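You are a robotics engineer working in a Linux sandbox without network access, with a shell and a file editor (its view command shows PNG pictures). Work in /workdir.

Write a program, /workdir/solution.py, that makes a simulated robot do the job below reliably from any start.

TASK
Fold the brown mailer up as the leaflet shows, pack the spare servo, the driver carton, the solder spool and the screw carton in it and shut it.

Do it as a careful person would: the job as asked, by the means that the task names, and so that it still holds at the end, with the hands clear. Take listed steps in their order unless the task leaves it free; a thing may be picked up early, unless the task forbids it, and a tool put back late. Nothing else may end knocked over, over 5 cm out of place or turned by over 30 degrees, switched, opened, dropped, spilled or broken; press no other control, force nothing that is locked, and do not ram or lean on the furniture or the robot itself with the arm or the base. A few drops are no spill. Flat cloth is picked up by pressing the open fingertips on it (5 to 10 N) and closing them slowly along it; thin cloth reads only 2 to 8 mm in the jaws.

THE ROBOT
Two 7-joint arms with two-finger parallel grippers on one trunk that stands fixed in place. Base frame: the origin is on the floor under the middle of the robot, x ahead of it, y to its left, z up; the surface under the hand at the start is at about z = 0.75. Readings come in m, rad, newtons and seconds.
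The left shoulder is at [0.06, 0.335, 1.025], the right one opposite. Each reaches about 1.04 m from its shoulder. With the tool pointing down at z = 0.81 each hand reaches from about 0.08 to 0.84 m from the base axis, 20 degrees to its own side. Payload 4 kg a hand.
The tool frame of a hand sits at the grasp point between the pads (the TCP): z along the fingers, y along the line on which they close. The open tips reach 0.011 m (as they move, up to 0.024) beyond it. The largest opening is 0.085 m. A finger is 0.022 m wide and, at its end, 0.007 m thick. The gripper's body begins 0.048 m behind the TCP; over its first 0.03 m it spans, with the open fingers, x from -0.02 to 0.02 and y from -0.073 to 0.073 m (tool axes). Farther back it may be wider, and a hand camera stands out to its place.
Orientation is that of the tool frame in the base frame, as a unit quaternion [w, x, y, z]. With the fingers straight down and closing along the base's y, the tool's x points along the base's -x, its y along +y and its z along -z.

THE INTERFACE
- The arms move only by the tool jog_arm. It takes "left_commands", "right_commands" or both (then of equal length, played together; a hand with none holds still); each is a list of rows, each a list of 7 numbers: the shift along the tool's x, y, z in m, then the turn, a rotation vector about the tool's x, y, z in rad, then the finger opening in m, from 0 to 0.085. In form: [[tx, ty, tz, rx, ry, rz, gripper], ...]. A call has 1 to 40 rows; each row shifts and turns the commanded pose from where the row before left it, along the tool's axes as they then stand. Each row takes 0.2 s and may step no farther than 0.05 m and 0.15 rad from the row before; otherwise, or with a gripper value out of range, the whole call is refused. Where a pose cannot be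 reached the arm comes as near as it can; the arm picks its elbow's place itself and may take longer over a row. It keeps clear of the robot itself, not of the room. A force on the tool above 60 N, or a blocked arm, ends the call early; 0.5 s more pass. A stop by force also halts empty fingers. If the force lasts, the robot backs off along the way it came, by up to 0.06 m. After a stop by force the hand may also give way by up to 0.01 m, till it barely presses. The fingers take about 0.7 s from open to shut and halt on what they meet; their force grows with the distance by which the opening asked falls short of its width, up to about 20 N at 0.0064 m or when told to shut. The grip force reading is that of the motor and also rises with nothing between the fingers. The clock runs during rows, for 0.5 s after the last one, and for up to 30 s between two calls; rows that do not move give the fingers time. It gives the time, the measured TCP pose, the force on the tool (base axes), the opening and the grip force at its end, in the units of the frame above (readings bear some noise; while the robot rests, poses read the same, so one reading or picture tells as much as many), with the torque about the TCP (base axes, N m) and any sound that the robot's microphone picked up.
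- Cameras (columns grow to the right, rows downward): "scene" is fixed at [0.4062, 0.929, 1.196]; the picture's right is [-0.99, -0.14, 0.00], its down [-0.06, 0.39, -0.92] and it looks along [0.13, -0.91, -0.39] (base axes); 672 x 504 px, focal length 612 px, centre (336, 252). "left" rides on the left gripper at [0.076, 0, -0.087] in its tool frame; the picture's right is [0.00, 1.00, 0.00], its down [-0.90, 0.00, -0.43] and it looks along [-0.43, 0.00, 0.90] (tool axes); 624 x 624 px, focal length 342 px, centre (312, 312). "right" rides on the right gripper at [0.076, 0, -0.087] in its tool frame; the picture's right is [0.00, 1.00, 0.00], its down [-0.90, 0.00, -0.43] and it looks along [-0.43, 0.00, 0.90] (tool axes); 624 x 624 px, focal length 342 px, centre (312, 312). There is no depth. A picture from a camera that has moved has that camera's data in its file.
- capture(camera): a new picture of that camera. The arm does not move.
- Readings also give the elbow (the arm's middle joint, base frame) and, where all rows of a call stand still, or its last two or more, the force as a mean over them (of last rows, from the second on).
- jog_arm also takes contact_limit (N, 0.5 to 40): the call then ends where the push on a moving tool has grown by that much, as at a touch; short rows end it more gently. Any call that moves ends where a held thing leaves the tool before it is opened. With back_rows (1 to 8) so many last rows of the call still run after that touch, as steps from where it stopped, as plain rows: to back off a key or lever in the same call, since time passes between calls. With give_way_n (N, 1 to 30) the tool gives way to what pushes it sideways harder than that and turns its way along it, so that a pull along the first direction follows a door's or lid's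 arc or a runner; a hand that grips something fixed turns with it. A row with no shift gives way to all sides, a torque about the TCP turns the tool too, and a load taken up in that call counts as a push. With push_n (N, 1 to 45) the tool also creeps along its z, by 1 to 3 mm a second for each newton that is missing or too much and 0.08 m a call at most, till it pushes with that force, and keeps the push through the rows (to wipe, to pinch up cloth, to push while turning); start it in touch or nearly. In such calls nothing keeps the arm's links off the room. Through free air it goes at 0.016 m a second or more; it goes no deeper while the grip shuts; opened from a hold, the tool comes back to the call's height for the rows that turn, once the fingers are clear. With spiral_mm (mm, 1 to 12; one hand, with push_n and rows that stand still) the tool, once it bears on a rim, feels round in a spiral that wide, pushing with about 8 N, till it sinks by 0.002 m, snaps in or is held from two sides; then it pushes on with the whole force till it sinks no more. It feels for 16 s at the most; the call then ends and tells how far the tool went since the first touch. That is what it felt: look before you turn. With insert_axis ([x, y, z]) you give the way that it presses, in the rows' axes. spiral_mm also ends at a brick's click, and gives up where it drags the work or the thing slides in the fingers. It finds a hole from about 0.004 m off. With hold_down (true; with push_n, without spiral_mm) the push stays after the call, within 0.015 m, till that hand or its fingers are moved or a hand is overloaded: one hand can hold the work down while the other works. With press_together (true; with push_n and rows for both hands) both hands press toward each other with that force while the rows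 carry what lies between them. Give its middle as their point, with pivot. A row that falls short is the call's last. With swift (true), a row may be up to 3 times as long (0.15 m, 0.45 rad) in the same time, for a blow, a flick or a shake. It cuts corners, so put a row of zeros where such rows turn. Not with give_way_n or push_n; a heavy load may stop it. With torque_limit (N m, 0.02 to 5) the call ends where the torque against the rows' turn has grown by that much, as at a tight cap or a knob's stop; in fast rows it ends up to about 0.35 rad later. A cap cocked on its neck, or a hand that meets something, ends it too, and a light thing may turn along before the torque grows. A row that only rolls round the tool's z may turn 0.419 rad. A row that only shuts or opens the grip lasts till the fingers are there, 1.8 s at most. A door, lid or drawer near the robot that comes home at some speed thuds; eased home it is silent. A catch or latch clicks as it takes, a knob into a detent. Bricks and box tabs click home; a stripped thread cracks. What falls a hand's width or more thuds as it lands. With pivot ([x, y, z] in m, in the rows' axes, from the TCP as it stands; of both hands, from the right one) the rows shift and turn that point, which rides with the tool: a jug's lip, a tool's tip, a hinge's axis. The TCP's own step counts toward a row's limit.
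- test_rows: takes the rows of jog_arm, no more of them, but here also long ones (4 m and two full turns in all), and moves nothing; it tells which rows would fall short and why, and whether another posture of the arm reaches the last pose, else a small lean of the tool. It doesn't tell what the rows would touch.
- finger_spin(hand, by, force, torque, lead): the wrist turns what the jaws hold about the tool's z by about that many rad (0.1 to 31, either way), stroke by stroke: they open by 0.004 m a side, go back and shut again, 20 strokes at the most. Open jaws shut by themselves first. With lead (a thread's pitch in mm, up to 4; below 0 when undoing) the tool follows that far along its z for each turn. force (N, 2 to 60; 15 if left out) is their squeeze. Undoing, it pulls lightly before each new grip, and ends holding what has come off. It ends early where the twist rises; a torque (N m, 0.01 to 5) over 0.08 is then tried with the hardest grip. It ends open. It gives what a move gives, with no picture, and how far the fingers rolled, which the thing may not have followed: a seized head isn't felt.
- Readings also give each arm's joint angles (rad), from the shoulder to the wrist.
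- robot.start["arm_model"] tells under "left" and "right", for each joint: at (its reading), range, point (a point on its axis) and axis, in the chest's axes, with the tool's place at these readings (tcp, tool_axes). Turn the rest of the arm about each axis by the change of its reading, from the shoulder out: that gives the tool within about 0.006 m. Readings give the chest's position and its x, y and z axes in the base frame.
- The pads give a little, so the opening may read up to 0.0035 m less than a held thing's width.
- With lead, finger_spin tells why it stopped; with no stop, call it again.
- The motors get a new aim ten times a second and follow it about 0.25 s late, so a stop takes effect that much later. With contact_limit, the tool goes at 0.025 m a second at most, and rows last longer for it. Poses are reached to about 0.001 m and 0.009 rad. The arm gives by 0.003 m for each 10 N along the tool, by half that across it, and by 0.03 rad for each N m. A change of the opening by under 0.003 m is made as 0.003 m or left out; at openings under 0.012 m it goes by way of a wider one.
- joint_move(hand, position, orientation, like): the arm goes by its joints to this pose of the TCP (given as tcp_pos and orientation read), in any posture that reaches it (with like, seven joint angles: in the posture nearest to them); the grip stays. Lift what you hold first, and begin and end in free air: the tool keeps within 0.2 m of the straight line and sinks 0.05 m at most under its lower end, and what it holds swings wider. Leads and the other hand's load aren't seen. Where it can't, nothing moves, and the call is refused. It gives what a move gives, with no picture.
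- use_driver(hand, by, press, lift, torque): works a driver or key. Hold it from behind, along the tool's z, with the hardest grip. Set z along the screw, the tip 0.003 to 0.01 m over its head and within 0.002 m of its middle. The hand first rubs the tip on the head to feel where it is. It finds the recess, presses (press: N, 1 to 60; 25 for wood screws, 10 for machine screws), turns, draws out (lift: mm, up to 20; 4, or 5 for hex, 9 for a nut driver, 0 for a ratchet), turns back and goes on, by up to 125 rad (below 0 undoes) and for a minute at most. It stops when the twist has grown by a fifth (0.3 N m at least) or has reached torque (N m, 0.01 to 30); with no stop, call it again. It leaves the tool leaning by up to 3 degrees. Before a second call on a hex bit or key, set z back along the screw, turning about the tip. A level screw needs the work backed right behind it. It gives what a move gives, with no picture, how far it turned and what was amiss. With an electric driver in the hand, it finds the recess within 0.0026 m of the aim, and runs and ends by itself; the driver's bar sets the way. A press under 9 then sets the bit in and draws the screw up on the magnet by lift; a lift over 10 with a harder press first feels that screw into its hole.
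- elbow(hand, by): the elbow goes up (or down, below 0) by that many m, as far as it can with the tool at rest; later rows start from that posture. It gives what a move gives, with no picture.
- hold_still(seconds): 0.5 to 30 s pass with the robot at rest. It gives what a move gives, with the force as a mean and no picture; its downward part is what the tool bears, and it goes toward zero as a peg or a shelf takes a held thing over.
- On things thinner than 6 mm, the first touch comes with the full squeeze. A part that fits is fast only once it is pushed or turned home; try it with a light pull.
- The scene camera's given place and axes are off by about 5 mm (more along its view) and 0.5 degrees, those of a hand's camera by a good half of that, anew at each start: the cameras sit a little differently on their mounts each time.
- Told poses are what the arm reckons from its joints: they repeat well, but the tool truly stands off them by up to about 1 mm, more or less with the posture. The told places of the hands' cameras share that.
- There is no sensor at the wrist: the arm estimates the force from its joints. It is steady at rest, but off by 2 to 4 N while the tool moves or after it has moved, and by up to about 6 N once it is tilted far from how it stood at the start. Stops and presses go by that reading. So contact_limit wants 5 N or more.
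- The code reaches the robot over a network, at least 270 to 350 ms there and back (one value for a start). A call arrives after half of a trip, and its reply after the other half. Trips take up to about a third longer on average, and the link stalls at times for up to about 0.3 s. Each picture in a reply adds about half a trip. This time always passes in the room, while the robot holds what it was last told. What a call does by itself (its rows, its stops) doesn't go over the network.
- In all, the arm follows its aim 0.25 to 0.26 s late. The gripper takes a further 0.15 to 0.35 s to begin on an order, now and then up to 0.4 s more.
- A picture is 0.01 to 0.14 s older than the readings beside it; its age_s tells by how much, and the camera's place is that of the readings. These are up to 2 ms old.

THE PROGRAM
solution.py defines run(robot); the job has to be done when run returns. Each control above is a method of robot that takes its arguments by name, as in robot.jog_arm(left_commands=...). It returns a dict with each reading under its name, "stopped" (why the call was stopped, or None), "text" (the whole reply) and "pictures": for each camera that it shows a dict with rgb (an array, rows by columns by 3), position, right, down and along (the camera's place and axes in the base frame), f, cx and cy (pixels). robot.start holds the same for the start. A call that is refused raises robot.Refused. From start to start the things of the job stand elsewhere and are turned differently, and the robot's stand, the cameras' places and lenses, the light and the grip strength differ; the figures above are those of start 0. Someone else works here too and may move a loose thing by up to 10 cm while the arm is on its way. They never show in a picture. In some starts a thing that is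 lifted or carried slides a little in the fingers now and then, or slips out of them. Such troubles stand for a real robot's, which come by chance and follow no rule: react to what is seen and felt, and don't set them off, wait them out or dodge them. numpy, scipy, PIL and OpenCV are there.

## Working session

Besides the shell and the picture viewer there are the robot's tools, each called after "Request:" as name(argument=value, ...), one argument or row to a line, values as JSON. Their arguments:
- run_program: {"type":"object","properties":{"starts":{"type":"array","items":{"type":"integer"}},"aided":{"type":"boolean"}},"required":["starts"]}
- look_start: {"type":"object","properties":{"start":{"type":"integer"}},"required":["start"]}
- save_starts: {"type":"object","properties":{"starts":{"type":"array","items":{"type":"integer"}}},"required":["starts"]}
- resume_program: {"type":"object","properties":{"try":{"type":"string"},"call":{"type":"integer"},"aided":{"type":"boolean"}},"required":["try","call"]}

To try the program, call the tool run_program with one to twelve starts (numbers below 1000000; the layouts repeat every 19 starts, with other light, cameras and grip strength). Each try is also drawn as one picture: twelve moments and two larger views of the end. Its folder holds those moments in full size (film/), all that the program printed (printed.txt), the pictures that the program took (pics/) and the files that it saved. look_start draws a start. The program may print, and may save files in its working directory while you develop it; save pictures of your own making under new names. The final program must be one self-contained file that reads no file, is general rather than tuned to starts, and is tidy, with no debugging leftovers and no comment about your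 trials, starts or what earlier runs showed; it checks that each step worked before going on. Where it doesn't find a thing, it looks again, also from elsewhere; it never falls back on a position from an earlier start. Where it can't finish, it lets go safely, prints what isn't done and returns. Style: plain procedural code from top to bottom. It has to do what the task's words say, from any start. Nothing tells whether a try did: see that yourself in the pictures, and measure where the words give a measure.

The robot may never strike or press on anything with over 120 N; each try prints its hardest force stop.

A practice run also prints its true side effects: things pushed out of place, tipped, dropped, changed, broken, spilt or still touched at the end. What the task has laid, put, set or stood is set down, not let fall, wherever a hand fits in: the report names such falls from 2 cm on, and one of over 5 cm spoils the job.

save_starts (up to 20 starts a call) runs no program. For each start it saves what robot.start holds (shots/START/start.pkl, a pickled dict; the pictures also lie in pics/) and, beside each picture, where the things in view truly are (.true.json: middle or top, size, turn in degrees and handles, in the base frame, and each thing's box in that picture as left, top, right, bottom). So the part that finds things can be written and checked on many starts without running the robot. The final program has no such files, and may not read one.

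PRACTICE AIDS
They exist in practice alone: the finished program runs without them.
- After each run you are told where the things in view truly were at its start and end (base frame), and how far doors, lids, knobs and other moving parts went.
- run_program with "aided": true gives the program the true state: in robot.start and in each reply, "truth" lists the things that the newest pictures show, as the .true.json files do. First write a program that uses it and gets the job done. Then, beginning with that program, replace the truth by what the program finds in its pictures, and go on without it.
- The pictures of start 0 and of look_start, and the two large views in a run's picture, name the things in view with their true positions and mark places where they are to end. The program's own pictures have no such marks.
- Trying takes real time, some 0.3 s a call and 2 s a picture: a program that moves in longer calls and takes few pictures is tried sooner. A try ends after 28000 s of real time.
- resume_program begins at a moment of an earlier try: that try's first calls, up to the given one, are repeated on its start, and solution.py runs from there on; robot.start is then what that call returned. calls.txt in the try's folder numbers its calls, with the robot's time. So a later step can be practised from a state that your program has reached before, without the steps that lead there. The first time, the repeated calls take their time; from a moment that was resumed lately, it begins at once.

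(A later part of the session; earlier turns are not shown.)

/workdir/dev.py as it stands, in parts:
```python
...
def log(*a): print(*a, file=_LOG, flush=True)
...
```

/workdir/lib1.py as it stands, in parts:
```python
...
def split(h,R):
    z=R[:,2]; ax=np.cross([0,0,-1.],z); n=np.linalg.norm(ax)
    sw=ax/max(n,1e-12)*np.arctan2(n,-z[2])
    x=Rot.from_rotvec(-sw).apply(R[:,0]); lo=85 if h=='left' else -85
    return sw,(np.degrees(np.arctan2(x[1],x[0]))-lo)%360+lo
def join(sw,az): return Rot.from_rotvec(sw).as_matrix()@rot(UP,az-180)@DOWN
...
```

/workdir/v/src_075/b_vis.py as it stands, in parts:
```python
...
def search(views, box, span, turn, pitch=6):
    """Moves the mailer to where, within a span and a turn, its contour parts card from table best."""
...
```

```bash
cd /workdir && cat src/e_place.py src/h_shut.py dev.py steps.py
```

```text
# ---------------------------------------------------------------- sliding the blank into place

WORK_YAW = -90
# Opposite corners between an ear and a side wall, for the left and the right fingertips.
CAGES = [((su * 130, sv * 55), (-su * 130, -sv * 55)) for su in (-1, 1) for sv in (-1, 1)]
FLAT_OUTLINE = np.vstack([along_outline(panel[3], 14)[0] for name, panel in PANELS.items() if name != 'base'])


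def turned_flat(points, yaw):
    return np.asarray(points, float) @ rot(UP, yaw)[:2, :2].T


def best_station(needed, wish, least_x):
    """The place nearest the wished one where the needed points (mailer's frame) have room."""
    places = np.stack(np.meshgrid(np.arange(least_x, 480, 4.0), np.arange(130, 320, 4.0)), -1).reshape(-1, 2)
    lack = np.maximum(0, 6 - room(places[:, None] + turned_flat(needed, WORK_YAW))).max(1)
    return places[np.argmin(20 * lack + np.linalg.norm(places - wish, axis=1))]


def in_corner(corner, yaw, gap):
    """From the blank's middle to shut, upright fingertips that stand a gap off both edges of a corner."""
    normals = turned_flat(np.diag(np.sign(corner)), yaw)
    return turned_flat(corner, yaw) + (np.abs(normals) @ (11, 7) + gap) @ normals


def cage_margin(cage, yaw, places):
    """By how much both hands have table, room and reach when the blank lies at these places."""
    offsets = [in_corner(corner, yaw, 4) for corner in cage]
    margin = offsets[0][1] - offsets[1][1]
    for hand, offset in zip(HANDS, offsets):
        tip = places + offset
        out = np.linalg.norm(tip - SHOULDERS[hand], axis=-1)
        for limit in (tip[..., 0] - S['edge'] - 8, room(tip) - 12, room(tip + (22, 0)) - 12, out - 230, 730 - out):
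            margin = np.minimum(margin, limit)
    return margin


def plan_slides(station):
    """The cheapest way to the station from each state (cage, yaw, x, y) of a grid."""
    axes = (np.arange(-180, 180, 5), station[0] + np.arange(-120, 230, 12), station[1] + np.arange(-300, 230, 12))
    places = np.stack(np.meshgrid(*axes[1:], indexing='ij'), -1)
    cost, allowed = [], []
    for yaw in axes[0]:
        outline = places[:, :, None] + turned_flat(FLAT_OUTLINE, yaw)
        clear, overhang = room(outline).min(2), np.maximum(0, S['edge'] - outline[..., 0].min(2))
        borne = places[..., 0] + turned_flat((0, 45), yaw)[0] > S['edge'] + 45
        cost.append(1 + (np.maximum(0, 20 - clear) / 4) ** 2 + overhang / 60)
        allowed.append([(cage_margin(cage, yaw, places) > 6) & borne & (clear > -20) for cage in CAGES])
    allowed = np.swapaxes(allowed, 0, 1)
    allowed[:, :, -1] = allowed[:, :, :, -1] = False
    cost = np.broadcast_to(cost, allowed.shape).ravel()
    nodes, links = np.arange(allowed.size).reshape(allowed.shape), []
    steps = [(0, a - 1, b - 1, c - 1) for a, b, c in np.ndindex(3, 3, 3)][14:] + [(k, 0, 0, 0) for k in (1, 2)]
    for step in steps:
        both = allowed & np.roll(allowed, step, (0, 1, 2, 3))
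        a, b = nodes[both], np.roll(nodes, step, (0, 1, 2, 3))[both]
        length = np.linalg.norm(np.multiply(step[1:], (16, 12, 12)))
        links.append((a, b, length * (cost[a] + cost[b]) / 2 + 400 * bool(step[0])))
    a, b, weight = map(np.concatenate, zip(*links))
    goals = nodes[:, (WORK_YAW + 180) // 5, 10, 25]
    distance, following, _ = dijkstra(csr_matrix((weight, (a, b)), (nodes.size,) * 2), directed=False,
                                      indices=goals, return_predecessors=True, min_only=True)
    return axes, distance.reshape(nodes.shape), following


def next_slide(plan):
    """The cage and the path (yaw, x, y) of the first slide from where the blank lies."""
    axes, distance, following = plan
    here = np.array([BOX['yaw'], BOX['x'], BOX['y']])
    away = np.sqrt((3 * wrap(axes[0] - here[0]))[:, None, None] ** 2
                   + (axes[1] - here[1])[:, None] ** 2 + (axes[2] - here[2]) ** 2)
    margins = np.array([cage_margin(cage, here[0], here[1:]) for cage in CAGES]).reshape(-1, 1, 1, 1)
    total = np.where((away < 30) & (margins > -4), distance + 25 * away + 300 * np.maximum(0, -margins), np.inf)
    if not np.isfinite(total.min()):
        raise Trouble('there is no free way to slide the blank')
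    node, path = total.argmin(), [here]
    cage = np.unravel_index(node, total.shape)[0]
    while node >= 0 and np.unravel_index(node, total.shape)[0] == cage:
        path.append([axis[i] for axis, i in zip(axes, np.unravel_index(node, total.shape)[1:])])
        node = following[node]
    path = np.array(path)
    path[:, 0] = np.unwrap(path[:, 0], period=360)
    path[1:-1] = (path[:-2] + path[1:-1] + path[2:]) / 3
    return CAGES[cage], path


def caged(cage, path, gap, heights):
    return {hand: [table_pose(*(state[1:] + in_corner(corner, state[0], gap)), height)
                   for state in path for height in heights] for hand, corner in zip(HANDS, cage)}


def place_blank():
    """Slides the blank, held between two fingertips, to where there is room to fold it.

    The fingertips bear lightly on the table, or they would ride up on the card.
    """
    fingers = [(u, v) for u in (-15, 15) for v in (300, -140)]
    station = best_station(np.vstack([1.03 * FLAT_OUTLINE, fingers]), (370, 150), S['edge'] + 130)
    plan = plan_slides(station)
    for n in range(12):
        off = np.array([BOX['x'] - station[0], BOX['y'] - station[1], wrap(BOX['yaw'] - WORK_YAW)])
        if (np.abs(off) < np.array([5, 10, 4]) * (1 + n / 3)).all():
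            return
        cage, path = next_slide(plan)
        move(caged(cage, path[:1], 7, (130, 50)), settle=1)
        if look():
            path[0] = path[0, 0] + wrap(BOX['yaw'] - path[0, 0]), BOX['x'], BOX['y']
            move(caged(cage, path[:1], 7, (10,)), step=20)
            move(caged(cage, path[:1], 7, (-2, -2)), step=6)
            move(caged(cage, path[:1], 0, (-2,)), step=4)
            move(caged(cage, path, 0, (-2,)), step=22, settle=1)
            BOX.update(zip(('yaw', 'x', 'y'), path[-1]))
            move(caged(cage, path[-1:], 7, (-2, -2, 20)), step=10)
        move({hand: [raised(hand, 130)] + path for hand, path in overhead().items()}, settle=1)
        look()
    raise Trouble('the blank could not be slid into place')



# ---------------------------------------------------------------- shutting
# Points are (v, z). The left hand's back finger guides the lid while its front finger folds the flap.

# Lid, flap and radius, such that the back finger keeps its place on the lid and does not drag the mailer.
TUCKING = [(47, 116, 39), (53, 116, 38), (58, 116, 35), (62, 115, 32), (66, 112, 29), (70, 107, 26.5), (73, 104, 24.5)]
# Lid, opening and lean, once the flap is well inside.
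PRESSING = [(74, 60, 12), (76, 80, 7), (81, 85, 3), (88, 85, 0), (95, 85, 0)]


def back_finger_at(point, opening, lean):
    return pose((-20, *(point - opening / 2 * along_and_out(lean)[1])), (1, 0, 0), leaning(0, -1, lean), opening)


def behind_crease(lid, lean, overlap):
    """The back finger reaches down behind the crease between lid and flap."""
    up, out = along_and_out(lean)
    return back_finger_at(LID_CREASE + (2, 0) + 105 * along_and_out(lid)[0] + 1.5 * out - overlap * up, 85, lean)


def on_lid(lid, distance, opening, lean):
    along, out = along_and_out(lid)
    return back_finger_at(LID_CREASE + distance * along + 1.5 * out, opening, lean)


def folding_flap(lid, flap, radius):
    """One fingertip on the lid and the other on the flap, a radius from its crease."""
    lean = min(lid - 35, 18)
    (along, out), (flap_along, flap_out) = along_and_out(lid), along_and_out(lid + flap)
    gap = 105 * along - 1.5 * out + radius * flap_along + 1.5 * flap_out
    distance, opening = np.linalg.solve(np.column_stack([along, -along_and_out(lean)[1]]), gap)
    return on_lid(lid, distance, min(opening, 85), lean)


def tuck_flap():
    """Tips the lid forward and folds its flap in behind the front wall, the right hand holding the mailer down."""
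    hold_down(1)
    if BOX['lid'] > 15:
        push_lid_back()
        move({'left': [watching()]}, settle=1)
        BOX['lid'] = -35
        look(hands=['left'])
        if BOX['lid'] > 15:
            raise Trouble('the lid does not come back')
    tipping = [behind_crease(lid, -10, np.interp(lid, (-40, -10), (10, 15))) for lid in np.arange(BOX['lid'], 22, 10)]
    move({'left': [pose((-170, 40, 250), (1, 0, 0), opening=85)] + [shifted(tipping[0], (0, 20, z)) for z in (70, 0)]})
    move({'left': tipping + [on_lid(30, 94, 85, -17), on_lid(40, 97, 85, -24)]}, step=10)
    move({'left': [on_lid(40, 97, 65, -24)] + [on_lid(40, 97, 48, -24)] * 3 + [on_lid(40, 97, 48, -7)]}, step=5)
    move({'left': [folding_flap(40, flap, 43) for flap in (62, 75, 90)]}, step=3, settle=2)
    move({'left': [folding_flap(40, 102, 42), folding_flap(40, 114, 40)]}, step=3, settle=2)
    if grip_width('left') > S['aim']['left'][2] + 8:
        raise Trouble('the tuck flap did not fold')
    move({'left': [folding_flap(*point) for point in TUCKING]}, step=3, settle=2)
    if measured('left')[0][2] > S['aim']['left'][0][2] + 6:
        raise Trouble('the tuck flap stands on the front wall')
    lift_off(1)


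def shut_lid():
    """Tucks the flap in, presses the lid home and sees that it stays there."""
    if is_astray() and BOX['lid'] < 0:
        while_held(-1)
    LOOSE.update(lid=(-60, 91), flap=(30, 110))
    stand_by(lambda: {'left': [watching()], 'right': [beside(1)]})
    if BOX['lid'] < 65:
        tuck_flap()
    else:
        move({'left': [shifted(on_lid(76, 64, 80, 7), (0, 0, 70))]})
    move({'left': [on_lid(lid, 64, opening, lean) for lid, opening, lean in PRESSING]}, step=4, settle=2)
    level = fingertips('left')[2] < 61
    move({'left': [raised('left', 160), beside(-1), watching()]}, settle=1)
    BOX.update(lid=91, flap=90)
    look()
    if not level or BOX['lid'] < 83 or BOX['flap'] < 75:
        raise Trouble('the lid is not shut with its flap inside')

# ======== DEV ONLY ========
import pickle, zlib, base64, time, json, traceback
np.set_printoptions(suppress=True, precision=1, linewidth=200)
_LOG = open('log.txt', 'w'); _T = {}; _N = [0]
def log(*a): print(*a, file=_LOG, flush=True)
_KEY = {'front':'front wall','back':'back wall','lid':'lid','flap':'tuck flap','outer':'outer wall','top':'wall top','inner':'inner wall','wing':'lid wing','front ear':'front ear','back ear':'back ear'}
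def _tname(k): return 'brown mailer '+(_KEY[k] if isinstance(k,str) else ('left ' if k[1]<0 else 'right ')+_KEY[k[0]])
def _short(n): return 'LID' if n.endswith(' lid') else ''.join(w[0] for w in n.split()[2:]).upper()
_LAST={}
def _truth():
    m=_T.get('brown mailer'); s=''
    if m and 'x' in BOX:
        d=(np.array([BOX['x'],BOX['y'],750])-1000*np.array(m['centre']))@box_frame()[1]
        s=f"err {d[0]:.1f},{d[1]:.1f},{wrap(BOX['yaw']-m['yaw']):.1f}"+(f" tilt{m['tilt']}" if m['tilt']>1 else '')
    now={_short(n):round(t['now']) for n,t in sorted(_T.items()) if 'now' in t and n.startswith('brown')}
    s+=' | '+' '.join(f'{k}={v}' for k,v in now.items() if abs(v-_LAST.get(k,0))>1)
    _LAST.update({k:v for k,v in now.items() if abs(v-_LAST.get(k,0))>1})
    return s
class _Robot:
    def __init__(s,r): s.r=r; s.start=r.start; s.Refused=r.Refused
    def __getattr__(s,n):
        def f(**k):
            r=getattr(s.r,n)(**k); _N[0]+=1
            _T.update({t['name']:t for t in r.get('truth',[])})
            if n=='jog_arm':
                ex=[l for l in r['text'].split('\n') if not l.startswith(('left_','right_','chest','time','left joints','right joints','hardest','stops so','head pan'))]
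                if ex and 'contact_limit' not in k: log(f'   !!{_N[0]}',' | '.join(ex).replace('; the commanded pose is now the measured one','').replace('the held thing left the tool','LTT')[:200])
                if r['right_elbow'][1]<-0.335: log('   ELBOW',_N[0],r['right_elbow'])
            if n=='elbow': log(f"   lift{_N[0]} {k['hand']} {S['reply'][k['hand']+'_elbow'][1]:.2f}>{r[k['hand']+'_elbow'][1]:.2f} dt{r['time']-S['reply']['time']:.1f} Fz",*[f"{S['reply'][h+'_ft_force'][2]:.0f}>{r[h+'_ft_force'][2]:.0f}" for h in HANDS])
            return r
        return f
_Q=[]
_fit=fit_mailer
def fit_mailer(v,c):
    if not _Q: pickle.dump((_N[0],dict(BOX),c,S['mounts'],S['table warmth'],[(w['hand'],w['place']) for w in v],{n:t for n,t in _T.items() if n.startswith('brown')}),open('looks.pkl','ab'))
    q=_fit(v,c); _Q.append(round(q,2))
    if len(_Q)==1:
        ims=[]
        for view in v:
            im=np.uint8(view['rgb'][...,::-1]).copy(); sh=mailer_shape(BOX); i,t,n,seen=edge_matches(view,sh,2.5); P=project(view,rim_points(sh))
            good=set(i[np.abs(((P[i]-t)*n).sum(1))<1.5]) if len(i) else set()
            for j in seen: cv2.circle(im,tuple(map(int,P[j].round())),2,(0,200,0) if j in good else (0,0,255),-1)
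            ims.append(im)
        cv2.imwrite(f'look{_N[0]:03d}.jpg',np.hstack(ims))
    return q
_look=look
def look(creases=None,hands=HANDS):
    _Q.clear(); _T.clear()
    try: r=_look(creases,hands)
    finally:
        log(f" look@{_N[0]} q{max(_Q or [0])} ({BOX['x']:.0f},{BOX['y']:.0f},{BOX['yaw']:.0f})"+('' if locals().get('r') else ' MOVED'),' '.join(f"{_short(_tname(k))}~{BOX.get(k,0):.0f}" for k in {**LOOSE,**(creases or {})}),_truth())
    return r
_press=press
def press(h,*a):
    _press(h,*a); log('  press',h,S['reply'][h+'_ft_force']@box_frame()[1],fingertips(h))
_kink=kink_edge
def kink_edge(h,*a):
    _kink(h,*a); log('  kinked',*[f"{fingertips(h)} F{S['reply'][h+'_ft_force']@box_frame()[1]}" for h in HANDS])
_gw=grip_width
def grip_width(h):
    import sys
    f=sys._getframe(1).f_code.co_name
    if f not in('back_off','raise_back_wall','fingertips','peek','<listcomp>','put_in') and not(f=='take_hold' and 2<_gw(h)<4): log(f'  g {f} {_gw(h):.1f}')
    return _gw(h)
def peek(tag='',cams=('scene',)):
    for c in cams: S['robot'].capture(camera=c)
    log(' peek',tag,_truth(),*[f"{h[0]}:{fingertips(h)} F{np.array(S['reply'][h+'_ft_force'])@box_frame()[1]} g{grip_width(h):.1f}" for h in HANDS])
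_move=move; _PK=[]
def move(paths,*a,**k):
    import sys
    _move(paths,*a,**k)
    f=sys._getframe(1)
    if f.f_code.co_name in _PK: peek(f'{f.f_code.co_name[:6]}{f.f_lineno-f.f_code.co_firstlineno}',_CAMS)
_CAMS=['scene']
_fs=find_spare
def find_spare(view,name,near,radius,*a):
    r=_fs(view,name,near,radius,*a); t=_T.get(name); s='none'
    if r and t:
        A=rot(UP,t['yaw'])[:2,:2]; e=(r['middle']-1000*np.array(t['centre'][:2]))@A
        s=f"err{e} yaw{(np.degrees(np.arctan2(*r['axis'][::-1]))-t['yaw']+90)%180-90:.0f} m{int(r['marked'])} f{r['floor']}"
    if t and (radius==80 or not r): s+=f" true{(1000*np.array(t['centre'])-box_frame()[0])@box_frame()[1]} {t['yaw']:.0f} tilt{t['tilt']}"
    log(f'  {name[:6]}@{_N[0]} r{radius}',s); return r
_lo=lower
def lower(h,*a):
    r=_lo(h,*a); log(f'  lower {r:.1f}',S['reply'][h+'_ft_force']); return r
_rec=recover
def recover(c):
    log('TROUBLE',_N[0],traceback.format_exc().strip().split('\n')[-1][:120])
    try: peek('trouble',('scene',))
    except Exception as e: log(' nopeek',e)
    _rec(c); _NREC[0]+=1
    if _NREC[0]>=MAXREC: raise RuntimeError('enough')
_NREC=[0]; MAXREC=5
def _wrap(k,st):
    def f(*a):
        s={k:v for k,v in S.items() if k not in('robot','reply')}
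        s['loose']=dict(LOOSE)
        if 'room' in s: s['room']=np.clip(np.round(s['room']),-120,120).astype(np.int8)
        import os
        if not os.path.exists(f'state{k}.txt'):
            open(f'state{k}.txt','wb').write(base64.b64encode(zlib.compress(pickle.dumps((s,dict(BOX),_N[0])))))
        log(f"#{k} {st[0]} call {_N[0]} t={S['reply']['time']:.0f}")
        st[2](*a)
        if k==0: log(' edge',S['edge'],_truth())
    return (st[0],st[1],f,*st[3:])
def run(robot):
    S.update(robot=_Robot(robot), reply=robot.start); BOX.update(dict.fromkeys(PANELS,0))
    global LAST; FIRST=0
    if STATES and robot.start['time']>1:
        _,FIRST,LAST,STATE=min(STATES,key=lambda s:abs(s[0]-robot.start['time']))
        s,b,_N[0]=pickle.loads(zlib.decompress(base64.b64decode(STATE))); LOOSE.update(s.pop('loose',{})); S.update(s); BOX.update(b); S['room']=S['room'].astype(np.float32)
    try:
        left=work_through([_wrap(k,st) for k,st in enumerate(list_steps())][FIRST:LAST+1])
        log('END t=',S['reply']['time'],'LEFT' if left else '',[s[0] for s in left][:1])
        exec(AFTER)
    except Exception as e:
        log('FAIL',_N[0],traceback.format_exc()[-500:] if not isinstance(e,RuntimeError) else e); print('FAIL',e)
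_felt=felt
def felt(h):
    import sys
    r=_felt(h)
    if sys._getframe(1).f_code.co_name=='roll_side': log('  felt',r,fingertips(h))
    return r
_drag=drag
def drag(a,b):
    log('DRAG',np.round(a),b); _drag(a,b)
AFTER=''

# forced troubles (dev only)
_rng=[]; _dropped=set()
def _R():
    if not _rng: _rng.append(np.random.default_rng(int(S['robot'].start['pictures']['scene']['rgb'].astype(np.int64).sum())))
    return _rng[0]
_put=put_in
def put_in(name,gh):
    if name in _dropped or _R().random()>0.7:
        _dropped.add(name); return _put(name,gh)
    _dropped.add(name); u,v=SPARES[name][2]; w=_gw('right'); ud=_R().uniform(max(u+15,20),135); vd=_R().uniform(-24,-12)
    look(hands=['left'])
    move({'right':[raised('right',85),over_slot(170,-20,85,0,0,w),over_slot(ud,vd,85,0,0,w)]},step=30)
    move({'right':[shifted(S['aim']['right'],opening=w+8)]},settle=3); move({'right':[shifted(S['aim']['right'],opening=0)]},settle=4)
    log(f'DROP {name} at {ud:.0f},{vd:.0f}')
_lean=lean_lid_back; _once=set()
def lean_lid_back(side):
    if 'lean' not in _once and _R().random()<0.35:
        move({'left':[pose((-170,90,250),(1,0,0)),pose((-40,90,250),TO_BACK),pose((-40,85,198),TO_BACK)]})
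        move({'left':[pose((-40,50,192),TO_BACK),pose((-40,22,170),TO_BACK),pose((-40,15,150),TO_BACK)]},step=10,settle=3)
        move({'left':[pose((-40,15,250),TO_BACK),pose((-170,20,250),(1,0,0)),beside(-1)]},settle=1); log('BENT'); peek('bent')
    _once.add('lean'); _lean(side)
_wing=fold_wing
def fold_wing(side):
    if ('w',side) not in _once and _R().random()<0.25:
        _once.add(('w',side)); raise Trouble('forced')
    _once.add(('w',side)); _wing(side)
```

```bash
cd /workdir && sed -n '/^#9/,$p' runs/077_start50/log.txt | cut -c1-260 | head -50; echo ------; sed -n '/^#9/,$p' runs/077_start111/log.txt | cut -c1-260 | head -24
```

```text
#9 pack the spare servo call 289 t=716
   !!290 left hand out of reach, approached as far as the arm can: row 1 (row 1: joint 1, 7 at its end (1 is at the shoulder); short by 0.008 m and 0.035 rad)
   !!291 left hand out of reach, approached as far as the arm can: row 1 (row 1: joint 1, 7 at its end (1 is at the shoulder); short by 0.013 m and 0.07 rad)
   !!292 left hand out of reach, approached as far as the arm can: row 1 (row 1: joint 1, 7 at its end (1 is at the shoulder); short by 0.013 m and 0.07 rad)
   !!293 left hand out of reach, approached as far as the arm can: row 1 (row 1: joint 1, 7 at its end (1 is at the shoulder); short by 0.026 m and 0.14 rad)
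TROUBLE 293 <run_path>.Trouble: a pose is out of reach
 peek trouble err 0.3,0.6,-0.4 |  l:[-176.7  -42.9  142.7] F[-1.9  0.7 -1.3] g0.0 r:[171.5 -43.5 142.7] F[-3.2 -1.1  0.2] g0.0
   !!300 left hand out of reach, approached as far as the arm can: row 6 (row 6: joint 1, 7 at its end (1 is at the shoulder); short by 0.001 m and 0.087 rad)
   !!301 left hand out of reach, approached as far as the arm can: row 1 (row 1: joint 1, 7 at its end (1 is at the shoulder); short by 0.002 m and 0.087 rad)
   !!302 left hand out of reach, approached as far as the arm can: row 1 (row 1: joint 1, 7 at its end (1 is at the shoulder); short by 0.002 m and 0.087 rad)
   !!303 left hand out of reach, approached as far as the arm can: row 1 (row 1: joint 1, 7 at its end (1 is at the shoulder); short by 0.003 m and 0.087 rad)
   !!304 left hand out of reach, approached as far as the arm can: row 1 (row 1: joint 1, 7 at its end (1 is at the shoulder); short by 0.003 m and 0.07 rad)
   !!305 left hand out of reach, approached as far as the arm can: row 1 (row 1: joint 1, 7 at its end (1 is at the shoulder); short by 0.004 m and 0.07 rad)
   !!306 left hand out of reach, approached as far as the arm can: row 1 (row 1: joint 1, 7 at its end (1 is at the shoulder); short by 0.004 m and 0.07 rad)
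   !!307 left hand out of reach, approached as far as the arm can: row 1 (row 1: joint 1, 7 at its end (1 is at the shoulder); short by 0.005 m and 0.07 rad)
   !!308 left hand out of reach, approached as far as the arm can: row 1 (row 1: joint 1, 7 at its end (1 is at the shoulder); short by 0.008 m and 0.14 rad)
   !!310 left hand out of reach, approached as far as the arm can: row 1 (row 1: joint 1, 7 at its end (1 is at the shoulder); short by 0.009 m and 0.035 rad)
   !!311 left hand out of reach, approached as far as the arm can: row 1 (row 1: joint 1, 7 at its end (1 is at the shoulder); short by 0.009 m and 0.07 rad)
   !!312 left hand out of reach, approached as far as the arm can: row 1 (row 1: joint 1, 7 at its end (1 is at the shoulder); short by 0.009 m and 0.122 rad)
   !!313 left hand out of reach, approached as far as the arm can: row 1 (row 1: joint 1, 7 at its end (1 is at the shoulder); short by 0.01 m and 0.122 rad)
 look@315 q0.87 (381,179,-91) BW~90 LID~-47 LOW~87 ROW~89 TF~7 err -0.4,-0.0,-0.6 | LID=-50 TF=22
#9 pack the spare servo call 318 t=756
   !!319 left hand out of reach, approached as far as the arm can: row 1 (row 1: joint 1, 7 at its end (1 is at the shoulder); short by 0.006 m and 0.035 rad)
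   !!320 left hand out of reach, approached as far as the arm can: row 1 (row 1: joint 1, 7 at its end (1 is at the shoulder); short by 0.013 m and 0.07 rad)
   !!321 left hand out of reach, approached as far as the arm can: row 1 (row 1: joint 1, 7 at its end (1 is at the shoulder); short by 0.013 m and 0.07 rad)
   !!322 left hand out of reach, approached as far as the arm can: row 1 (row 1: joint 1, 7 at its end (1 is at the shoulder); short by 0.013 m and 0.07 rad)
   !!323 left hand out of reach, approached as far as the arm can: row 1 (row 1: joint 1, 7 at its end (1 is at the shoulder); short by 0.013 m and 0.07 rad)
   !!324 left hand out of reach, approached as far as the arm can: row 1 (row 1: joint 1, 7 at its end (1 is at the shoulder); short by 0.013 m and 0.07 rad)
   !!325 left hand out of reach, approached as far as the arm can: row 1 (row 1: joint 1, 7 at its end (1 is at the shoulder); short by 0.013 m and 0.07 rad)
   !!326 left hand out of reach, approached as far as the arm can: row 1 (row 1: joint 1, 7 at its end (1 is at the shoulder); short by 0.025 m and 0.14 rad)
TROUBLE 326 <run_path>.Trouble: a pose is out of reach
 peek trouble err -0.4,-0.0,-0.6 |  l:[-177.6  -40.1  143.1] F[-1.5  0.6 -2.5] g0.0 r:[170.8 -39.5 150.3] F[-3.9 -1.4  0.2] g0.0
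   !!333 left hand out of reach, approached as far as the arm can: row 6 (row 6: joint 1, 7 at its end (1 is at the shoulder); short by 0.001 m and 0.087 rad)
   !!334 left hand out of reach, approached as far as the arm can: row 1 (row 1: joint 1, 7 at its end (1 is at the shoulder); short by 0.002 m and 0.087 rad)
   !!335 left hand out of reach, approached as far as the arm can: row 1 (row 1: joint 1, 7 at its end (1 is at the shoulder); short by 0.002 m and 0.087 rad)
   !!336 left hand out of reach, approached as far as the arm can: row 1 (row 1: joint 1, 7 at its end (1 is at the shoulder); short by 0.003 m and 0.07 rad)
   !!337 left hand out of reach, approached as far as the arm can: row 1 (row 1: joint 1, 7 at its end (1 is at the shoulder); short by 0.003 m and 0.07 rad)
   !!338 left hand out of reach, approached as far as the arm can: row 1 (row 1: joint 1, 7 at its end (1 is at the shoulder); short by 0.004 m and 0.07 rad)
   !!339 left hand out of reach, approached as far as the arm can: row 1 (row 1: joint 1, 7 at its end (1 is at the shoulder); short by 0.004 m and 0.07 rad)
   !!340 left hand out of reach, approached as far as the arm can: row 1 (row 1: joint 1, 7 at its end (1 is at the shoulder); short by 0.008 m and 0.14 rad)
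   !!341 left hand out of reach, approached as far as the arm can: row 1 (row 1: joint 1, 7 at its end (1 is at the shoulder); short by 0.009 m and 0.14 rad)
   !!343 left hand out of reach, approached as far as the arm can: row 1 (row 1: joint 1, 7 at its end (1 is at the shoulder); short by 0.008 m and 0.035 rad)
   !!344 left hand out of reach, approached as far as the arm can: row 1 (row 1: joint 1, 7 at its end (1 is at the shoulder); short by 0.009 m and 0.07 rad)
   !!345 left hand out of reach, approached as far as the arm can: row 1 (row 1: joint 1, 7 at its end (1 is at the shoulder); short by 0.009 m and 0.122 rad)
   !!346 left hand out of reach, approached as far as the arm can: row 1 (row 1: joint 1, 7 at its end (1 is at the shoulder); short by 0.009 m and 0.122 rad)
 look@348 q0.88 (381,180,-91) BW~90 LID~-47 LOW~87 ROW~89 TF~13 err -0.5,-0.2,-0.6 | 
#9 pack the spare servo call 351 t=799
   !!352 left hand out of reach, approached as far as the arm can: row 1 (row 1: joint 1, 7 at its end (1 is at the shoulder); short by 0.006 m and 0.035 rad)
   !!353 left hand out of reach, approached as far as the arm can: row 1 (row 1: joint 1, 7 at its end (1 is at the shoulder); short by 0.013 m and 0.07 rad)
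   !!354 left hand out of reach, approached as far as the arm can: row 1 (row 1: joint 1, 7 at its end (1 is at the shoulder); short by 0.013 m and 0.07 rad)
------
#9 pack the spare servo call 287 t=723
   !!288 left hand out of reach, approached as far as the arm can: row 1 (row 1: joint 1, 7 at its end (1 is at the shoulder); short by 0.008 m and 0.035 rad)
   !!289 left hand out of reach, approached as far as the arm can: row 1 (row 1: joint 1, 7 at its end (1 is at the shoulder); short by 0.013 m and 0.07 rad)
   !!290 left hand out of reach, approached as far as the arm can: row 1 (row 1: joint 1, 7 at its end (1 is at the shoulder); short by 0.013 m and 0.07 rad)
   !!291 left hand out of reach, approached as far as the arm can: row 1 (row 1: joint 1, 7 at its end (1 is at the shoulder); short by 0.013 m and 0.07 rad)
   !!292 left hand out of reach, approached as far as the arm can: row 1 (row 1: joint 1, 7 at its end (1 is at the shoulder); short by 0.013 m and 0.07 rad)
   !!293 left hand out of reach, approached as far as the arm can: row 1 (row 1: joint 1, 7 at its end (1 is at the shoulder); short by 0.027 m and 0.14 rad)
TROUBLE 293 <run_path>.Trouble: a pose is out of reach
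 peek trouble err -1.5,-0.0,0.2 |  l:[-177.2  -38.7  143.6] F[-0.2  1.4  0.4] g0.0 r:[170.8 -43.1 139.8] F[-0.7  2.8  1.8] g0.0
   !!300 left hand out of reach, approached as far as the arm can: row 3 (row 3: joint 1, 7 at its end (1 is at the shoulder); short by 0.001 m and 0.087 rad)
   !!301 left hand out of reach, approached as far as the arm can: row 1 (row 1: joint 1, 7 at its end (1 is at the shoulder); short by 0.002 m and 0.105 rad)
   !!302 left hand out of reach, approached as far as the arm can: row 1 (row 1: joint 1, 7 at its end (1 is at the shoulder); short by 0.002 m and 0.087 rad)
   !!303 left hand out of reach, approached as far as the arm can: row 1 (row 1: joint 1, 7 at its end (1 is at the shoulder); short by 0.003 m and 0.087 rad)
   !!304 left hand out of reach, approached as far as the arm can: row 1 (row 1: joint 1, 7 at its end (1 is at the shoulder); short by 0.003 m and 0.087 rad)
   !!305 left hand out of reach, approached as far as the arm can: row 1 (row 1: joint 1, 7 at its end (1 is at the shoulder); short by 0.003 m and 0.087 rad)
   !!306 left hand out of reach, approached as far as the arm can: row 1 (row 1: joint 1, 7 at its end (1 is at the shoulder); short by 0.004 m and 0.07 rad)
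   !!307 left hand out of reach, approached as far as the arm can: row 1 (row 1: joint 1, 7 at its end (1 is at the shoulder); short by 0.004 m and 0.07 rad)
   !!308 left hand out of reach, approached as far as the arm can: row 1 (row 1: joint 1, 7 at its end (1 is at the shoulder); short by 0.004 m and 0.07 rad)
   !!310 left hand out of reach, approached as far as the arm can: row 1 (row 1: joint 1, 7 at its end (1 is at the shoulder); short by 0.007 m and 0.035 rad)
   !!311 left hand out of reach, approached as far as the arm can: row 1 (row 1: joint 1, 7 at its end (1 is at the shoulder); short by 0.007 m and 0.07 rad)
   !!312 left hand out of reach, approached as far as the arm can: row 1 (row 1: joint 1, 7 at its end (1 is at the shoulder); short by 0.005 m and 0.07 rad)
   !!313 left hand out of reach, approached as far as the arm can: row 1 (row 1: joint 1, 7 at its end (1 is at the shoulder); short by 0.005 m and 0.07 rad)
   !!314 left hand out of reach, approached as far as the arm can: row 1 (row 1: joint 1, 7 at its end (1 is at the shoulder); short by 0.009 m and 0.122 rad)
   !!315 left hand out of reach, approached as far as the arm can: row 1 (row 1: joint 1, 7 at its end (1 is at the shoulder); short by 0.01 m and 0.122 rad)
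```

```bash
cd /workdir && sed -n '/^#6/,$p' runs/077_start49/log.txt | cut -c1-200 | head -60; echo -----; sed -n '/^#7/,/^#8/p' runs/077_start47/log.txt | cut -c1-200 | head -24; grep -h felt runs/07[4-7]*/log.txt | head -60 | paste - - | cut -c1-150
```

```text
#6 lock the left side wall call 148 t=371
 look@151 q0.9 (375,290,-90) BW~84 LID~1 FW~88 err -0.2,-1.2,-0.2 | FW=88
 look@156 q0.82 (376,170,-90) BW~84 LID~0 err -0.2,-1.5,0.1 | FW=90
  felt [-2.3 -0.1  2.4] [-226.9   -7.8    7.7]
  felt [-3.7  0.5  0.5] [-194.5   -7.6    7.5]
  g roll_side 9.2
 look@171 q0.94 (376,171,-90) BW~89 LID~3 LOW~89 err -1.0,-0.8,-0.2 | BW=89 LIW=101 LOW=90 LWT=78
   !!174 heard: click, click
  press left [-1. -2. 29.] [-76.8  16.   62.8]
 look@178 q0.95 (376,171,-90) BW~89 LID~3 LOW~88 err -0.4,-1.0,-0.0 | LIW=86 LWT=93
 look@182 q0.89 (380,171,-89) BW~89 LID~1 LOW~88 err -0.2,-0.4,0.5 | 
#7 lock the right side wall and fold the right wing call 182 t=451
 look@185 q0.9 (379,171,-89) BW~89 LID~2 LOW~89 FW~90 err -0.2,-0.8,0.5 | LBE=90
 look@190 q0.83 (377,318,-90) BW~89 LID~2 LOW~89 err -0.2,-0.4,-0.1 | 
   lift192 right -0.28>-0.28 dt1.2 Fz 18>18 0>0
   lift194 right -0.32>-0.32 dt1.1 Fz 8>9 -1>-0
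   lift196 right -0.32>-0.22 dt4.1 Fz 4>4 0>0
  felt [-1.5  2.   0.2] [227.8  -7.6   6.5]
  felt [-2.2  2.2  1. ] [194.6  -7.3   6.2]
  g roll_side 9.2
 look@206 q0.91 (375,319,-89) BW~89 LID~4 LOW~89 ROW~88 err -0.1,-2.6,1.1 | RFE=90 RIW=109 ROW=90
  press right [ 0.8 -0.1 26.7] [77.7 16.6 65. ]
 look@217 q0.96 (376,318,-89) BW~89 LID~2 LOW~89 ROW~89 err 0.5,-2.0,0.7 | RIW=107
 look@222 q0.83 (377,321,-90) BW~88 LID~-0 LOW~89 ROW~48 RLW~74 err -2.2,-0.9,0.2 | RFE=88 RIW=64
  g fold_wing 8.0
 look@228 q0.82 (377,321,-90) BW~87 LID~-1 LOW~89 ROW~48 RLW~95 err -2.4,-1.0,0.0 | 
 look@232 q0.88 (376,322,-90) BW~88 LID~-2 LOW~89 ROW~49 err -1.1,-0.8,0.1 | RLW=98 ROW=51 RWT=54
 look@235 q0.87 (376,322,-90) BW~88 LID~-1 LOW~90 FW~90 err -1.2,-0.9,0.1 | 
 look@240 q0.85 (376,318,-90) BW~89 LID~-2 LOW~90 err -0.7,-0.4,0.0 | 
  felt [-1.   1.8 -0.9] [228.3  -7.    6.4]
  felt [-0.4 -0.1  0.4] [195.4  -6.9   7. ]
  g roll_side 35.1
   !!251 stopped in row 3 (right hand): LTT
 look@254 q0.83 (376,318,-90) BW~87 LID~-1 LOW~90 ROW~48 err -2.3,-1.4,-0.2 | 
  felt [-1.6  3.1  6.6] [229.2  -6.   10.2]
  felt [0.7 0.4 5.6] [196.1  -7.1  10.3]
  g roll_side 37.7
   !!265 stopped in row 3 (right hand): LTT
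 look@268 q0.83 (374,322,-90) BW~86 LID~1 LOW~90 ROW~35 err -4.1,-1.6,-0.2 | RBE=84 RIW=57
  felt [ 1.4 -1.3  9.4] [231.   -8.    9.8]
  felt [ 3.6 -2.1  8.8] [200.4  -7.6   9.5]
  g roll_side 34.9
   !!278 stopped in row 1 (right hand): LTT
   !!280 stopped in row 3 (right hand): LTT
 look@283 q0.82 (374,321,-90) BW~89 LID~1 LOW~90 ROW~51 err -2.5,-0.9,0.7 | RBE=87 RIW=65
TROUBLE 283 <run_path>.Trouble: a side wall does not lock in its slots
 peek trouble err -2.5,-0.9,0.7 | RLW=79 ROW=54 l:[-13.8 -52.7   8.4] F[ 4.3  1.3 22.3] g3.2 r:[170.9 -39.4 151.3] F[-0.1  1.8 -0.3] g35.6
 look@293 q0.82 (374,320,-90) BW~90 LID~-1 LOW~89 ROW~53 err -0.5,-2.0,-0.4 | RWT=52
 look@298 q0.84 (375,320,-90) BW~90 LID~-1 LOW~89 FW~90 err -0.2,-1.2,-0.4 | 
 look@303 q0.85 (375,317,-90) BW~91 LID~-2 LOW~89 err -0.3,-0.9,0.1 | 
  felt [-0.2 -0.1  0.1] [227.7  -9.2   6.9]
  felt [0.5 0.5 0.4] [194.3  -8.4   7.4]
  g roll_side 36.4
   !!313 stopped in row 1 (right hand): LTT
   !!315 stopped in row 4 (right hand): LTT
 look@318 q0.85 (376,314,-89) BW~88 LID~1 LOW~89 ROW~50 err -1.5,-0.9,0.6 | 
  felt [-1.6 -1.1  5.5] [228.8  -8.1  10.5]
  felt [ 1.5 -1.4  6.4] [196.   -8.7  10.6]
  g roll_side 35.1
   !!328 stopped in row 1 (right hand): LTT
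-----
#7 lock the right side wall and fold the right wing call 182 t=465
 look@185 q0.93 (380,175,-88) BW~89 LID~2 LOW~88 FW~91 err 0.7,-0.2,-0.3 | 
 look@190 q0.89 (376,318,-90) BW~89 LID~2 LOW~88 err 1.0,0.3,0.2 | 
   lift192 right -0.28>-0.28 dt1.2 Fz 15>14 2>2
   lift194 right -0.32>-0.32 dt1.2 Fz 2>2 0>1
   lift196 right -0.32>-0.22 dt4.3 Fz -0>-1 1>-0
  felt [ 0.6  0.9 -0.3] [228.   -7.3   7.6]
  felt [ 9.1  0.7 -0.1] [199.7  -5.6   6.1]
TROUBLE 197 <run_path>.Trouble: the finger did not get under a side wall
 peek trouble err 6.0,-0.8,-0.8 tilt2 |  l:[-20.1 -53.3  17.5] F[-8.1 -2.6 -2.1] g3.2 r:[199.7  -5.6   6.1] F[ 9.1  0.7 -0.1] g0.0
 look@207 q0.93 (374,321,-89) BW~90 LID~1 LOW~89 ROW~1 RLW~-1 err 0.7,-0.2,0.5 | 
#7 lock the right side wall and fold the right wing call 209 t=520
 look@212 q0.92 (374,321,-88) BW~89 LID~2 LOW~89 FW~90 err 0.7,-0.5,0.6 | 
 look@217 q0.88 (375,319,-90) BW~89 LID~2 LOW~89 err 1.3,0.2,-0.1 | 
  felt [0.1 0.1 0.4] [223.6  -8.7   9.6]
  felt [ 1.1  0.8 -0.4] [190.5  -9.5   9.4]
  g roll_side 9.2
 look@230 q0.97 (374,319,-89) BW~89 LID~2 LOW~89 ROW~89 err 1.7,-0.3,0.7 | RBE=90 RFE=90 RIW=101 ROW=90 RWT=78
   !!234 heard: click, click
  press right [ 1.7 -1.1 24.3] [71.6 13.9 60.6]
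 look@241 q0.97 (374,319,-90) BW~89 LID~2 LOW~89 ROW~89 err 2.4,-0.4,0.4 | RIW=85 RWT=94
TROUBLE 241 <run_path>.Trouble: forced
 peek trouble err 2.4,-0.4,0.4 |  l:[-12.6 -53.3   8.3] F[-1.1 -0.1 21.3] g3.2 r:[166.4 -40.3 151.8] F[-1.7  0.7 -0.1] g0.0
 look@250 q0.89 (375,319,-90) BW~89 LID~1 LOW~89 ROW~89 RLW~-1 err 0.8,0.4,-0.2 | 
  felt [ 1.  -1.2 -3.3] [-227.9   -8.9    9.3]	  felt [-0.9 -1.  -3.1] [-195.2   -8.5    9.2]
  felt [-0.9  0.3 -0.4] [228.2  -7.7   7.1]	  felt [-0.8 -0.1 -0.2] [195.   -7.9   6.6]
  felt [-0.3  2.2  0.1] [-226.9   -8.     7.9]	  felt [-1.   1.5 -0.2] [-193.9   -8.1    7.7]
  felt [-0.5  2.3  2.2] [226.6  -7.7   7.1]	  felt [-1.3  2.1  1.4] [193.7  -8.1   6.8]
  felt [-2.7 -2.9 -0.9] [-227.8   -8.     8. ]	  felt [-2.8 -3.   0.2] [-195.    -8.5    8.2]
  felt [-0.1 -0.7 -1.1] [227.5  -8.5   7.3]	  felt [ 0.4 -1.1 -1.5] [194.1  -8.    7.6]
  felt [-0.9 -1.  -0.5] [-226.9   -7.5    8.5]	  felt [-0.8  0.3 -1.4] [-194.    -8.5    8.6]
  felt [ 0.6  0.9 -0.3] [228.   -7.3   7.6]	  felt [ 9.1  0.7 -0.1] [199.7  -5.6   6.1]
  felt [0.1 0.1 0.4] [223.6  -8.7   9.6]	  felt [ 1.1  0.8 -0.4] [190.5  -9.5   9.4]
  felt [-2.3 -0.1  2.4] [-226.9   -7.8    7.7]	  felt [-3.7  0.5  0.5] [-194.5   -7.6    7.5]
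  felt [-1.5  2.   0.2] [227.8  -7.6   6.5]	  felt [-2.2  2.2  1. ] [194.6  -7.3   6.2]
  felt [-1.   1.8 -0.9] [228.3  -7.    6.4]	  felt [-0.4 -0.1  0.4] [195.4  -6.9   7. ]
  felt [-1.6  3.1  6.6] [229.2  -6.   10.2]	  felt [0.7 0.4 5.6] [196.1  -7.1  10.3]
  felt [ 1.4 -1.3  9.4] [231.   -8.    9.8]	  felt [ 3.6 -2.1  8.8] [200.4  -7.6   9.5]
  felt [-0.2 -0.1  0.1] [227.7  -9.2   6.9]	  felt [0.5 0.5 0.4] [194.3  -8.4   7.4]
  felt [-1.6 -1.1  5.5] [228.8  -8.1  10.5]	  felt [ 1.5 -1.4  6.4] [196.   -8.7  10.6]
  felt [ 0.1 -0.   5.7] [229.3  -7.   10.3]	  felt [ 3.7 -1.1  7. ] [196.6  -6.8  10.2]
  felt [-0.7  2.   0.5] [227.9  -7.6   7.9]	  felt [-0.5  1.4 -0.1] [194.3  -7.8   7.7]
  felt [-0.8 -0.7  2.7] [228.   -7.   10.2]	  felt [-1.2 -2.   4.6] [194.8  -7.9   9.5]
  felt [-1.8  1.5  4.5] [228.5  -7.2  10.5]	  felt [ 1.2 -1.8  6.4] [196.5  -7.4  10.6]
  felt [-0.6  0.2  0.2] [228.4  -7.8   9.3]	  felt [-1.7  1.2  1. ] [195.2  -7.3   9. ]
  felt [0.3 1.2 2.4] [229.3  -7.6  10.5]	  felt [-0.4  0.8  2.3] [194.8  -9.6  10. ]
  felt [-1.1  0.4  4.6] [228.8  -7.1  10.4]	  felt [-0.6 -1.7  6.5] [195.3  -8.8  10.7]
  felt [-1.8  1.5 -0.5] [-228.4   -7.4    7.6]	  felt [-0.9  1.5 -1.8] [-195.4   -7.6    8. ]
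  felt [-5.  -2.1  0.6] [228.1  -7.5   7.2]	  felt [-3.7 -1.7  0.3] [195.   -8.    7.2]
  felt [ 0.7 -0.4  1.7] [-227.    -8.2    8.2]	  felt [ 0.5 -0.7  0.9] [-194.7   -8.7    8.1]
  felt [-2.3  0.1 -0.8] [227.7  -7.3   7. ]	  felt [-1.3  1.5  0.4] [194.9  -7.8   6.5]
  felt [-0.3  1.1  0.9] [-228.5   -8.9    8.5]	  felt [-2.1  1.7 -0.7] [-196.    -9.6    8.1]
  felt [ 1.   0.6 -0.1] [227.6  -7.5   8.1]	  felt [-0.4  0.2  1. ] [194.8  -7.7   7.8]
```

```bash
cd /workdir && sed -n '/^#9/,$p' runs/077_start53/log.txt | cut -c1-200 | head -30
```

```text
#9 pack the spare servo call 261 t=661
  spare @265 r330 err[1.5 2.7] yaw-1 m1 f6
  spare @268 r150 err[-0.1  1.5] yaw0 m1 f6
  spare @270 r60 err[-0.2  4. ] yaw0 m1 f6
  lower 0.0 [0.1, -0.4, 0.6]
  g pick_up 53.9
 look@273 q0.98 (380,171,-90) BW~89 LID~-38 LOW~88 ROW~88 TF~56 err 0.0,0.3,0.3 | LID=-39
   !!276 heard: thud
DROP spare servo at 119,-21
 look@281 q0.93 (380,171,-90) BW~90 LID~-39 LOW~89 ROW~88 TF~38 err -0.1,-0.2,0.1 | TF=52
  spare @282 r80 none true[  91.8 -223.  -740. ] 86 tilt0
  spare @285 r330 none true[  91.8 -223.  -740. ] 86 tilt0
  spare @287 r330 none true[  91.8 -223.  -740. ] 86 tilt0
  spare @289 r330 err[-379.9 -522.4] yaw-86 m0 f0
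  spare @292 r330 none true[  91.8 -223.  -740. ] 86 tilt0
  spare @294 r330 none true[  91.8 -223.  -740. ] 86 tilt0
  spare @296 r330 none true[  91.8 -223.  -740. ] 86 tilt0
  spare @298 r330 err[-380.7 -522.9] yaw-84 m0 f0
  spare @302 r150 none true[  91.8 -223.  -740. ] 86 tilt0
  spare @306 r330 none true[  91.8 -223.  -740. ] 86 tilt0
TROUBLE 306 <run_path>.Trouble: the spare servo was not found
 peek trouble err -0.1,-0.2,0.1 |  l:[-196.5  -44.   130.8] F[-0.4  2.4 -0.7] g0.0 r:[151.6  40.4 299. ] F[-0.8  0.4  1.2] g85.3
 look@312 q0.93 (380,171,-90) BW~92 LID~-41 LOW~88 ROW~88 TF~46 err 0.1,0.1,0.2 | 
#9 pack the spare servo call 314 t=755
 look@320 q0.93 (380,171,-90) BW~90 LID~-40 LOW~89 ROW~88 TF~38 err -0.0,-0.1,0.1 | 
  spare @321 r80 none
  spare @323 r330 none
  spare @325 r330 none
  spare @327 r330 none
  spare @330 r330 none
```

```bash
cd /workdir && cat > st.py <<'E'
import glob,re,sys
for f in sorted(glob.glob('runs/07[0-9]_start*/log.txt')):
    L=open(f).read().split('\n')
    for i,l in enumerate(L):
        if l.startswith('  g roll_side') and float(l.split()[-1])<12:
            blk=[]
            for m in L[i+1:i+8]:
                if m.startswith(('#','TROUBLE','  felt')): break
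                blk.append(m)
            s=' '.join(blk)
            pr=re.search(r'press \w+ \[(.*?)\] \[(.*?)\]',s)
            iw=re.findall(r'[LR]IW=(\d+)',s); wt=re.findall(r'[LR]WT=(\d+)',s)
            err=re.search(r'err (\S+)',s)
            pre='pre' if any('click' in x for x in L[max(0,i-2):i]) else ''
            print(f[5:17].replace('_start','_').rstrip('/l'),l.split()[-1],pre,'clk%d'%s.count('click'),'F',pr and pr.group(1).split()[2],'at',pr and ' '.join(pr.group(2).split()),'iw',*iw[:2],'wt',*wt[:2],err and err.group(1))
E
python3 st.py | grep -E '^07[47]' | cut -c1-110; ls runs/077_start50 | head -30; grep -n -i "joint\|elbow" runs/077_start50/calls.txt | head -5
```

```text
074_29 9.6  clk2 F 26.7 at -77.4 16.3 62.9 iw 102 87 wt 77 92 -0.8,-0.5,0.2
074_29 9.1  clk2 F 25.3 at 77.5 15.8 63.6 iw 101 86 wt -1.4,-0.4,0.8
074_36 9.2  clk2 F 27.2 at -75.9 16.1 62.6 iw 101 86 wt 78 93 -0.2,-0.2,-0.4
074_36 9.2  clk2 F 26. at 77.6 15.2 63.4 iw 102 91 wt 0.7,-1.6,0.9
074_37 9.6  clk2 F 26.6 at -76.9 15.3 62.2 iw 101 87 wt 78 93 0.0,-0.3,-0.0
074_37 9.3  clk2 F 26.1 at 77.8 15.9 63.3 iw 101 89 wt 0.7,-1.8,1.0
074_38 9.1  clk2 F 28.4 at -76.6 15. 62.7 iw 100 86 wt 80 93 -0.0,0.3,0.2
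074_38 9.6  clk2 F 26.1 at 78.1 14.8 62.8 iw 101 87 wt 0.5,-1.3,0.8
074_39 9.6  clk2 F 28.4 at -76.4 15.4 62.7 iw 101 86 wt 78 93 -0.3,0.1,-0.6
074_39 9.2  clk2 F 25.7 at 77.7 15.4 61.4 iw 100 87 wt 1.1,-0.3,0.5
074_40 9.5  clk2 F 27.1 at -75.9 15.5 62.6 iw 101 86 wt 78 93 -0.4,-0.0,0.0
074_40 9.2  clk2 F 25.1 at 77.1 16.3 63.1 iw 100 86 wt 0.6,0.3,-0.1
074_41 9.7  clk2 F 26.9 at -77.7 15.6 62.6 iw 102 87 wt 77 93 -0.1,-0.8,-0.3
074_41 9.4  clk2 F 25.7 at 77.8 16.3 63.5 iw 101 90 wt 0.3,0.3,0.7
074_42 9.6  clk2 F 29.5 at -76.1 15.1 62.8 iw 100 86 wt 79 93 -0.6,-0.1,-0.1
074_42 9.2  clk2 F 26. at 76.4 15. 62.6 iw 100 87 wt 0.4,-2.0,0.7
074_44 9.1  clk2 F 26.8 at -77.7 14.7 62.8 iw 100 87 wt 79 93 -0.3,-0.8,-0.5
074_44 9.6  clk2 F 25.3 at 78.5 14.6 63.2 iw 99 91 wt 1.2,-0.2,0.5
074_51 9.6  clk2 F 31.1 at -76.6 15.4 62.3 iw 102 86 wt 77 93 -0.3,0.3,-0.0
074_51 9.1  clk2 F 26.5 at 77.4 16.3 62.8 iw 100 87 wt 79 93 0.9,-0.5,0.4
077_103 9.2  clk2 F 26.6 at -77.5 14.4 62.8 iw 102 86 wt 78 93 1.5,0.1,-0.4
077_103 9.2  clk2 F 27.6 at 77.1 16.4 63.4 iw 101 87 wt 1.3,-0.1,0.3
077_111 9.2  clk2 F 28.5 at -76.2 15.8 62.6 iw 102 87 wt 77 93 -1.0,0.0,0.4
077_111 9.2  clk2 F 26.1 at 75.9 15.6 65.1 iw 100 86 wt -2.5,0.8,0.4
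077_46 9.6  clk2 F 28.8 at -76.9 15.1 62.7 iw 100 86 wt 79 93 -0.6,-0.5,-0.4
077_46 9.2  clk2 F 25.7 at 77.3 15.6 62.5 iw 100 87 wt 1.3,-2.6,0.7
077_47 9.6  clk2 F 28.6 at -74.9 15.2 60.5 iw 100 85 wt 79 94 1.2,0.6,0.1
077_47 9.2  clk2 F 24.3 at 71.6 13.9 60.6 iw 101 85 wt 78 94 1.7,-0.3,0.7
077_49 9.2  clk2 F 29. at -76.8 16. 62.8 iw 101 86 wt 78 93 -1.0,-0.8,-0.2
077_49 9.2  clk0 F 26.7 at 77.7 16.6 65. iw 109 107 wt 54 -0.1,-2.6,1.1
077_50 9.3  clk2 F 28.5 at -77.4 15.4 62. iw 100 86 wt 79 93 1.1,-0.3,0.1
077_50 9.3  clk2 F 26.2 at 77.5 15.5 63. iw 100 88 wt 1.0,0.2,0.7
077_52 9.1  clk2 F 27.6 at -76.7 15. 62.2 iw 101 86 wt 78 93 0.7,-1.1,0.3
077_52 9.1  clk2 F 26.1 at 77. 15.3 63. iw 102 87 wt 1.3,-3.4,1.1
077_53 9.6  clk2 F 27.4 at -77.4 13.5 62.7 iw 101 86 wt 78 93 0.0,-0.8,-0.3
077_53 9.3  clk2 F 27.3 at 78.5 15.8 63.2 iw 99 88 wt 0.3,-0.8,1.1
calls.txt
film
film.png
log.txt
look033.jpg
look041.jpg
look045.jpg
look063.jpg
look083.jpg
look104.jpg
look107.jpg
look112.jpg
look122.jpg
look126.jpg
look129.jpg
look134.jpg
look144.jpg
look148.jpg
look151.jpg
look156.jpg
look171.jpg
look178.jpg
look182.jpg
look185.jpg
look190.jpg
look205.jpg
look216.jpg
look221.jpg
look227.jpg
look231.jpg
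1:1 3.4 s joint_move
2:2 9.8 s joint_move
193:193 481.4 s elbow
195:195 487.6 s elbow
```

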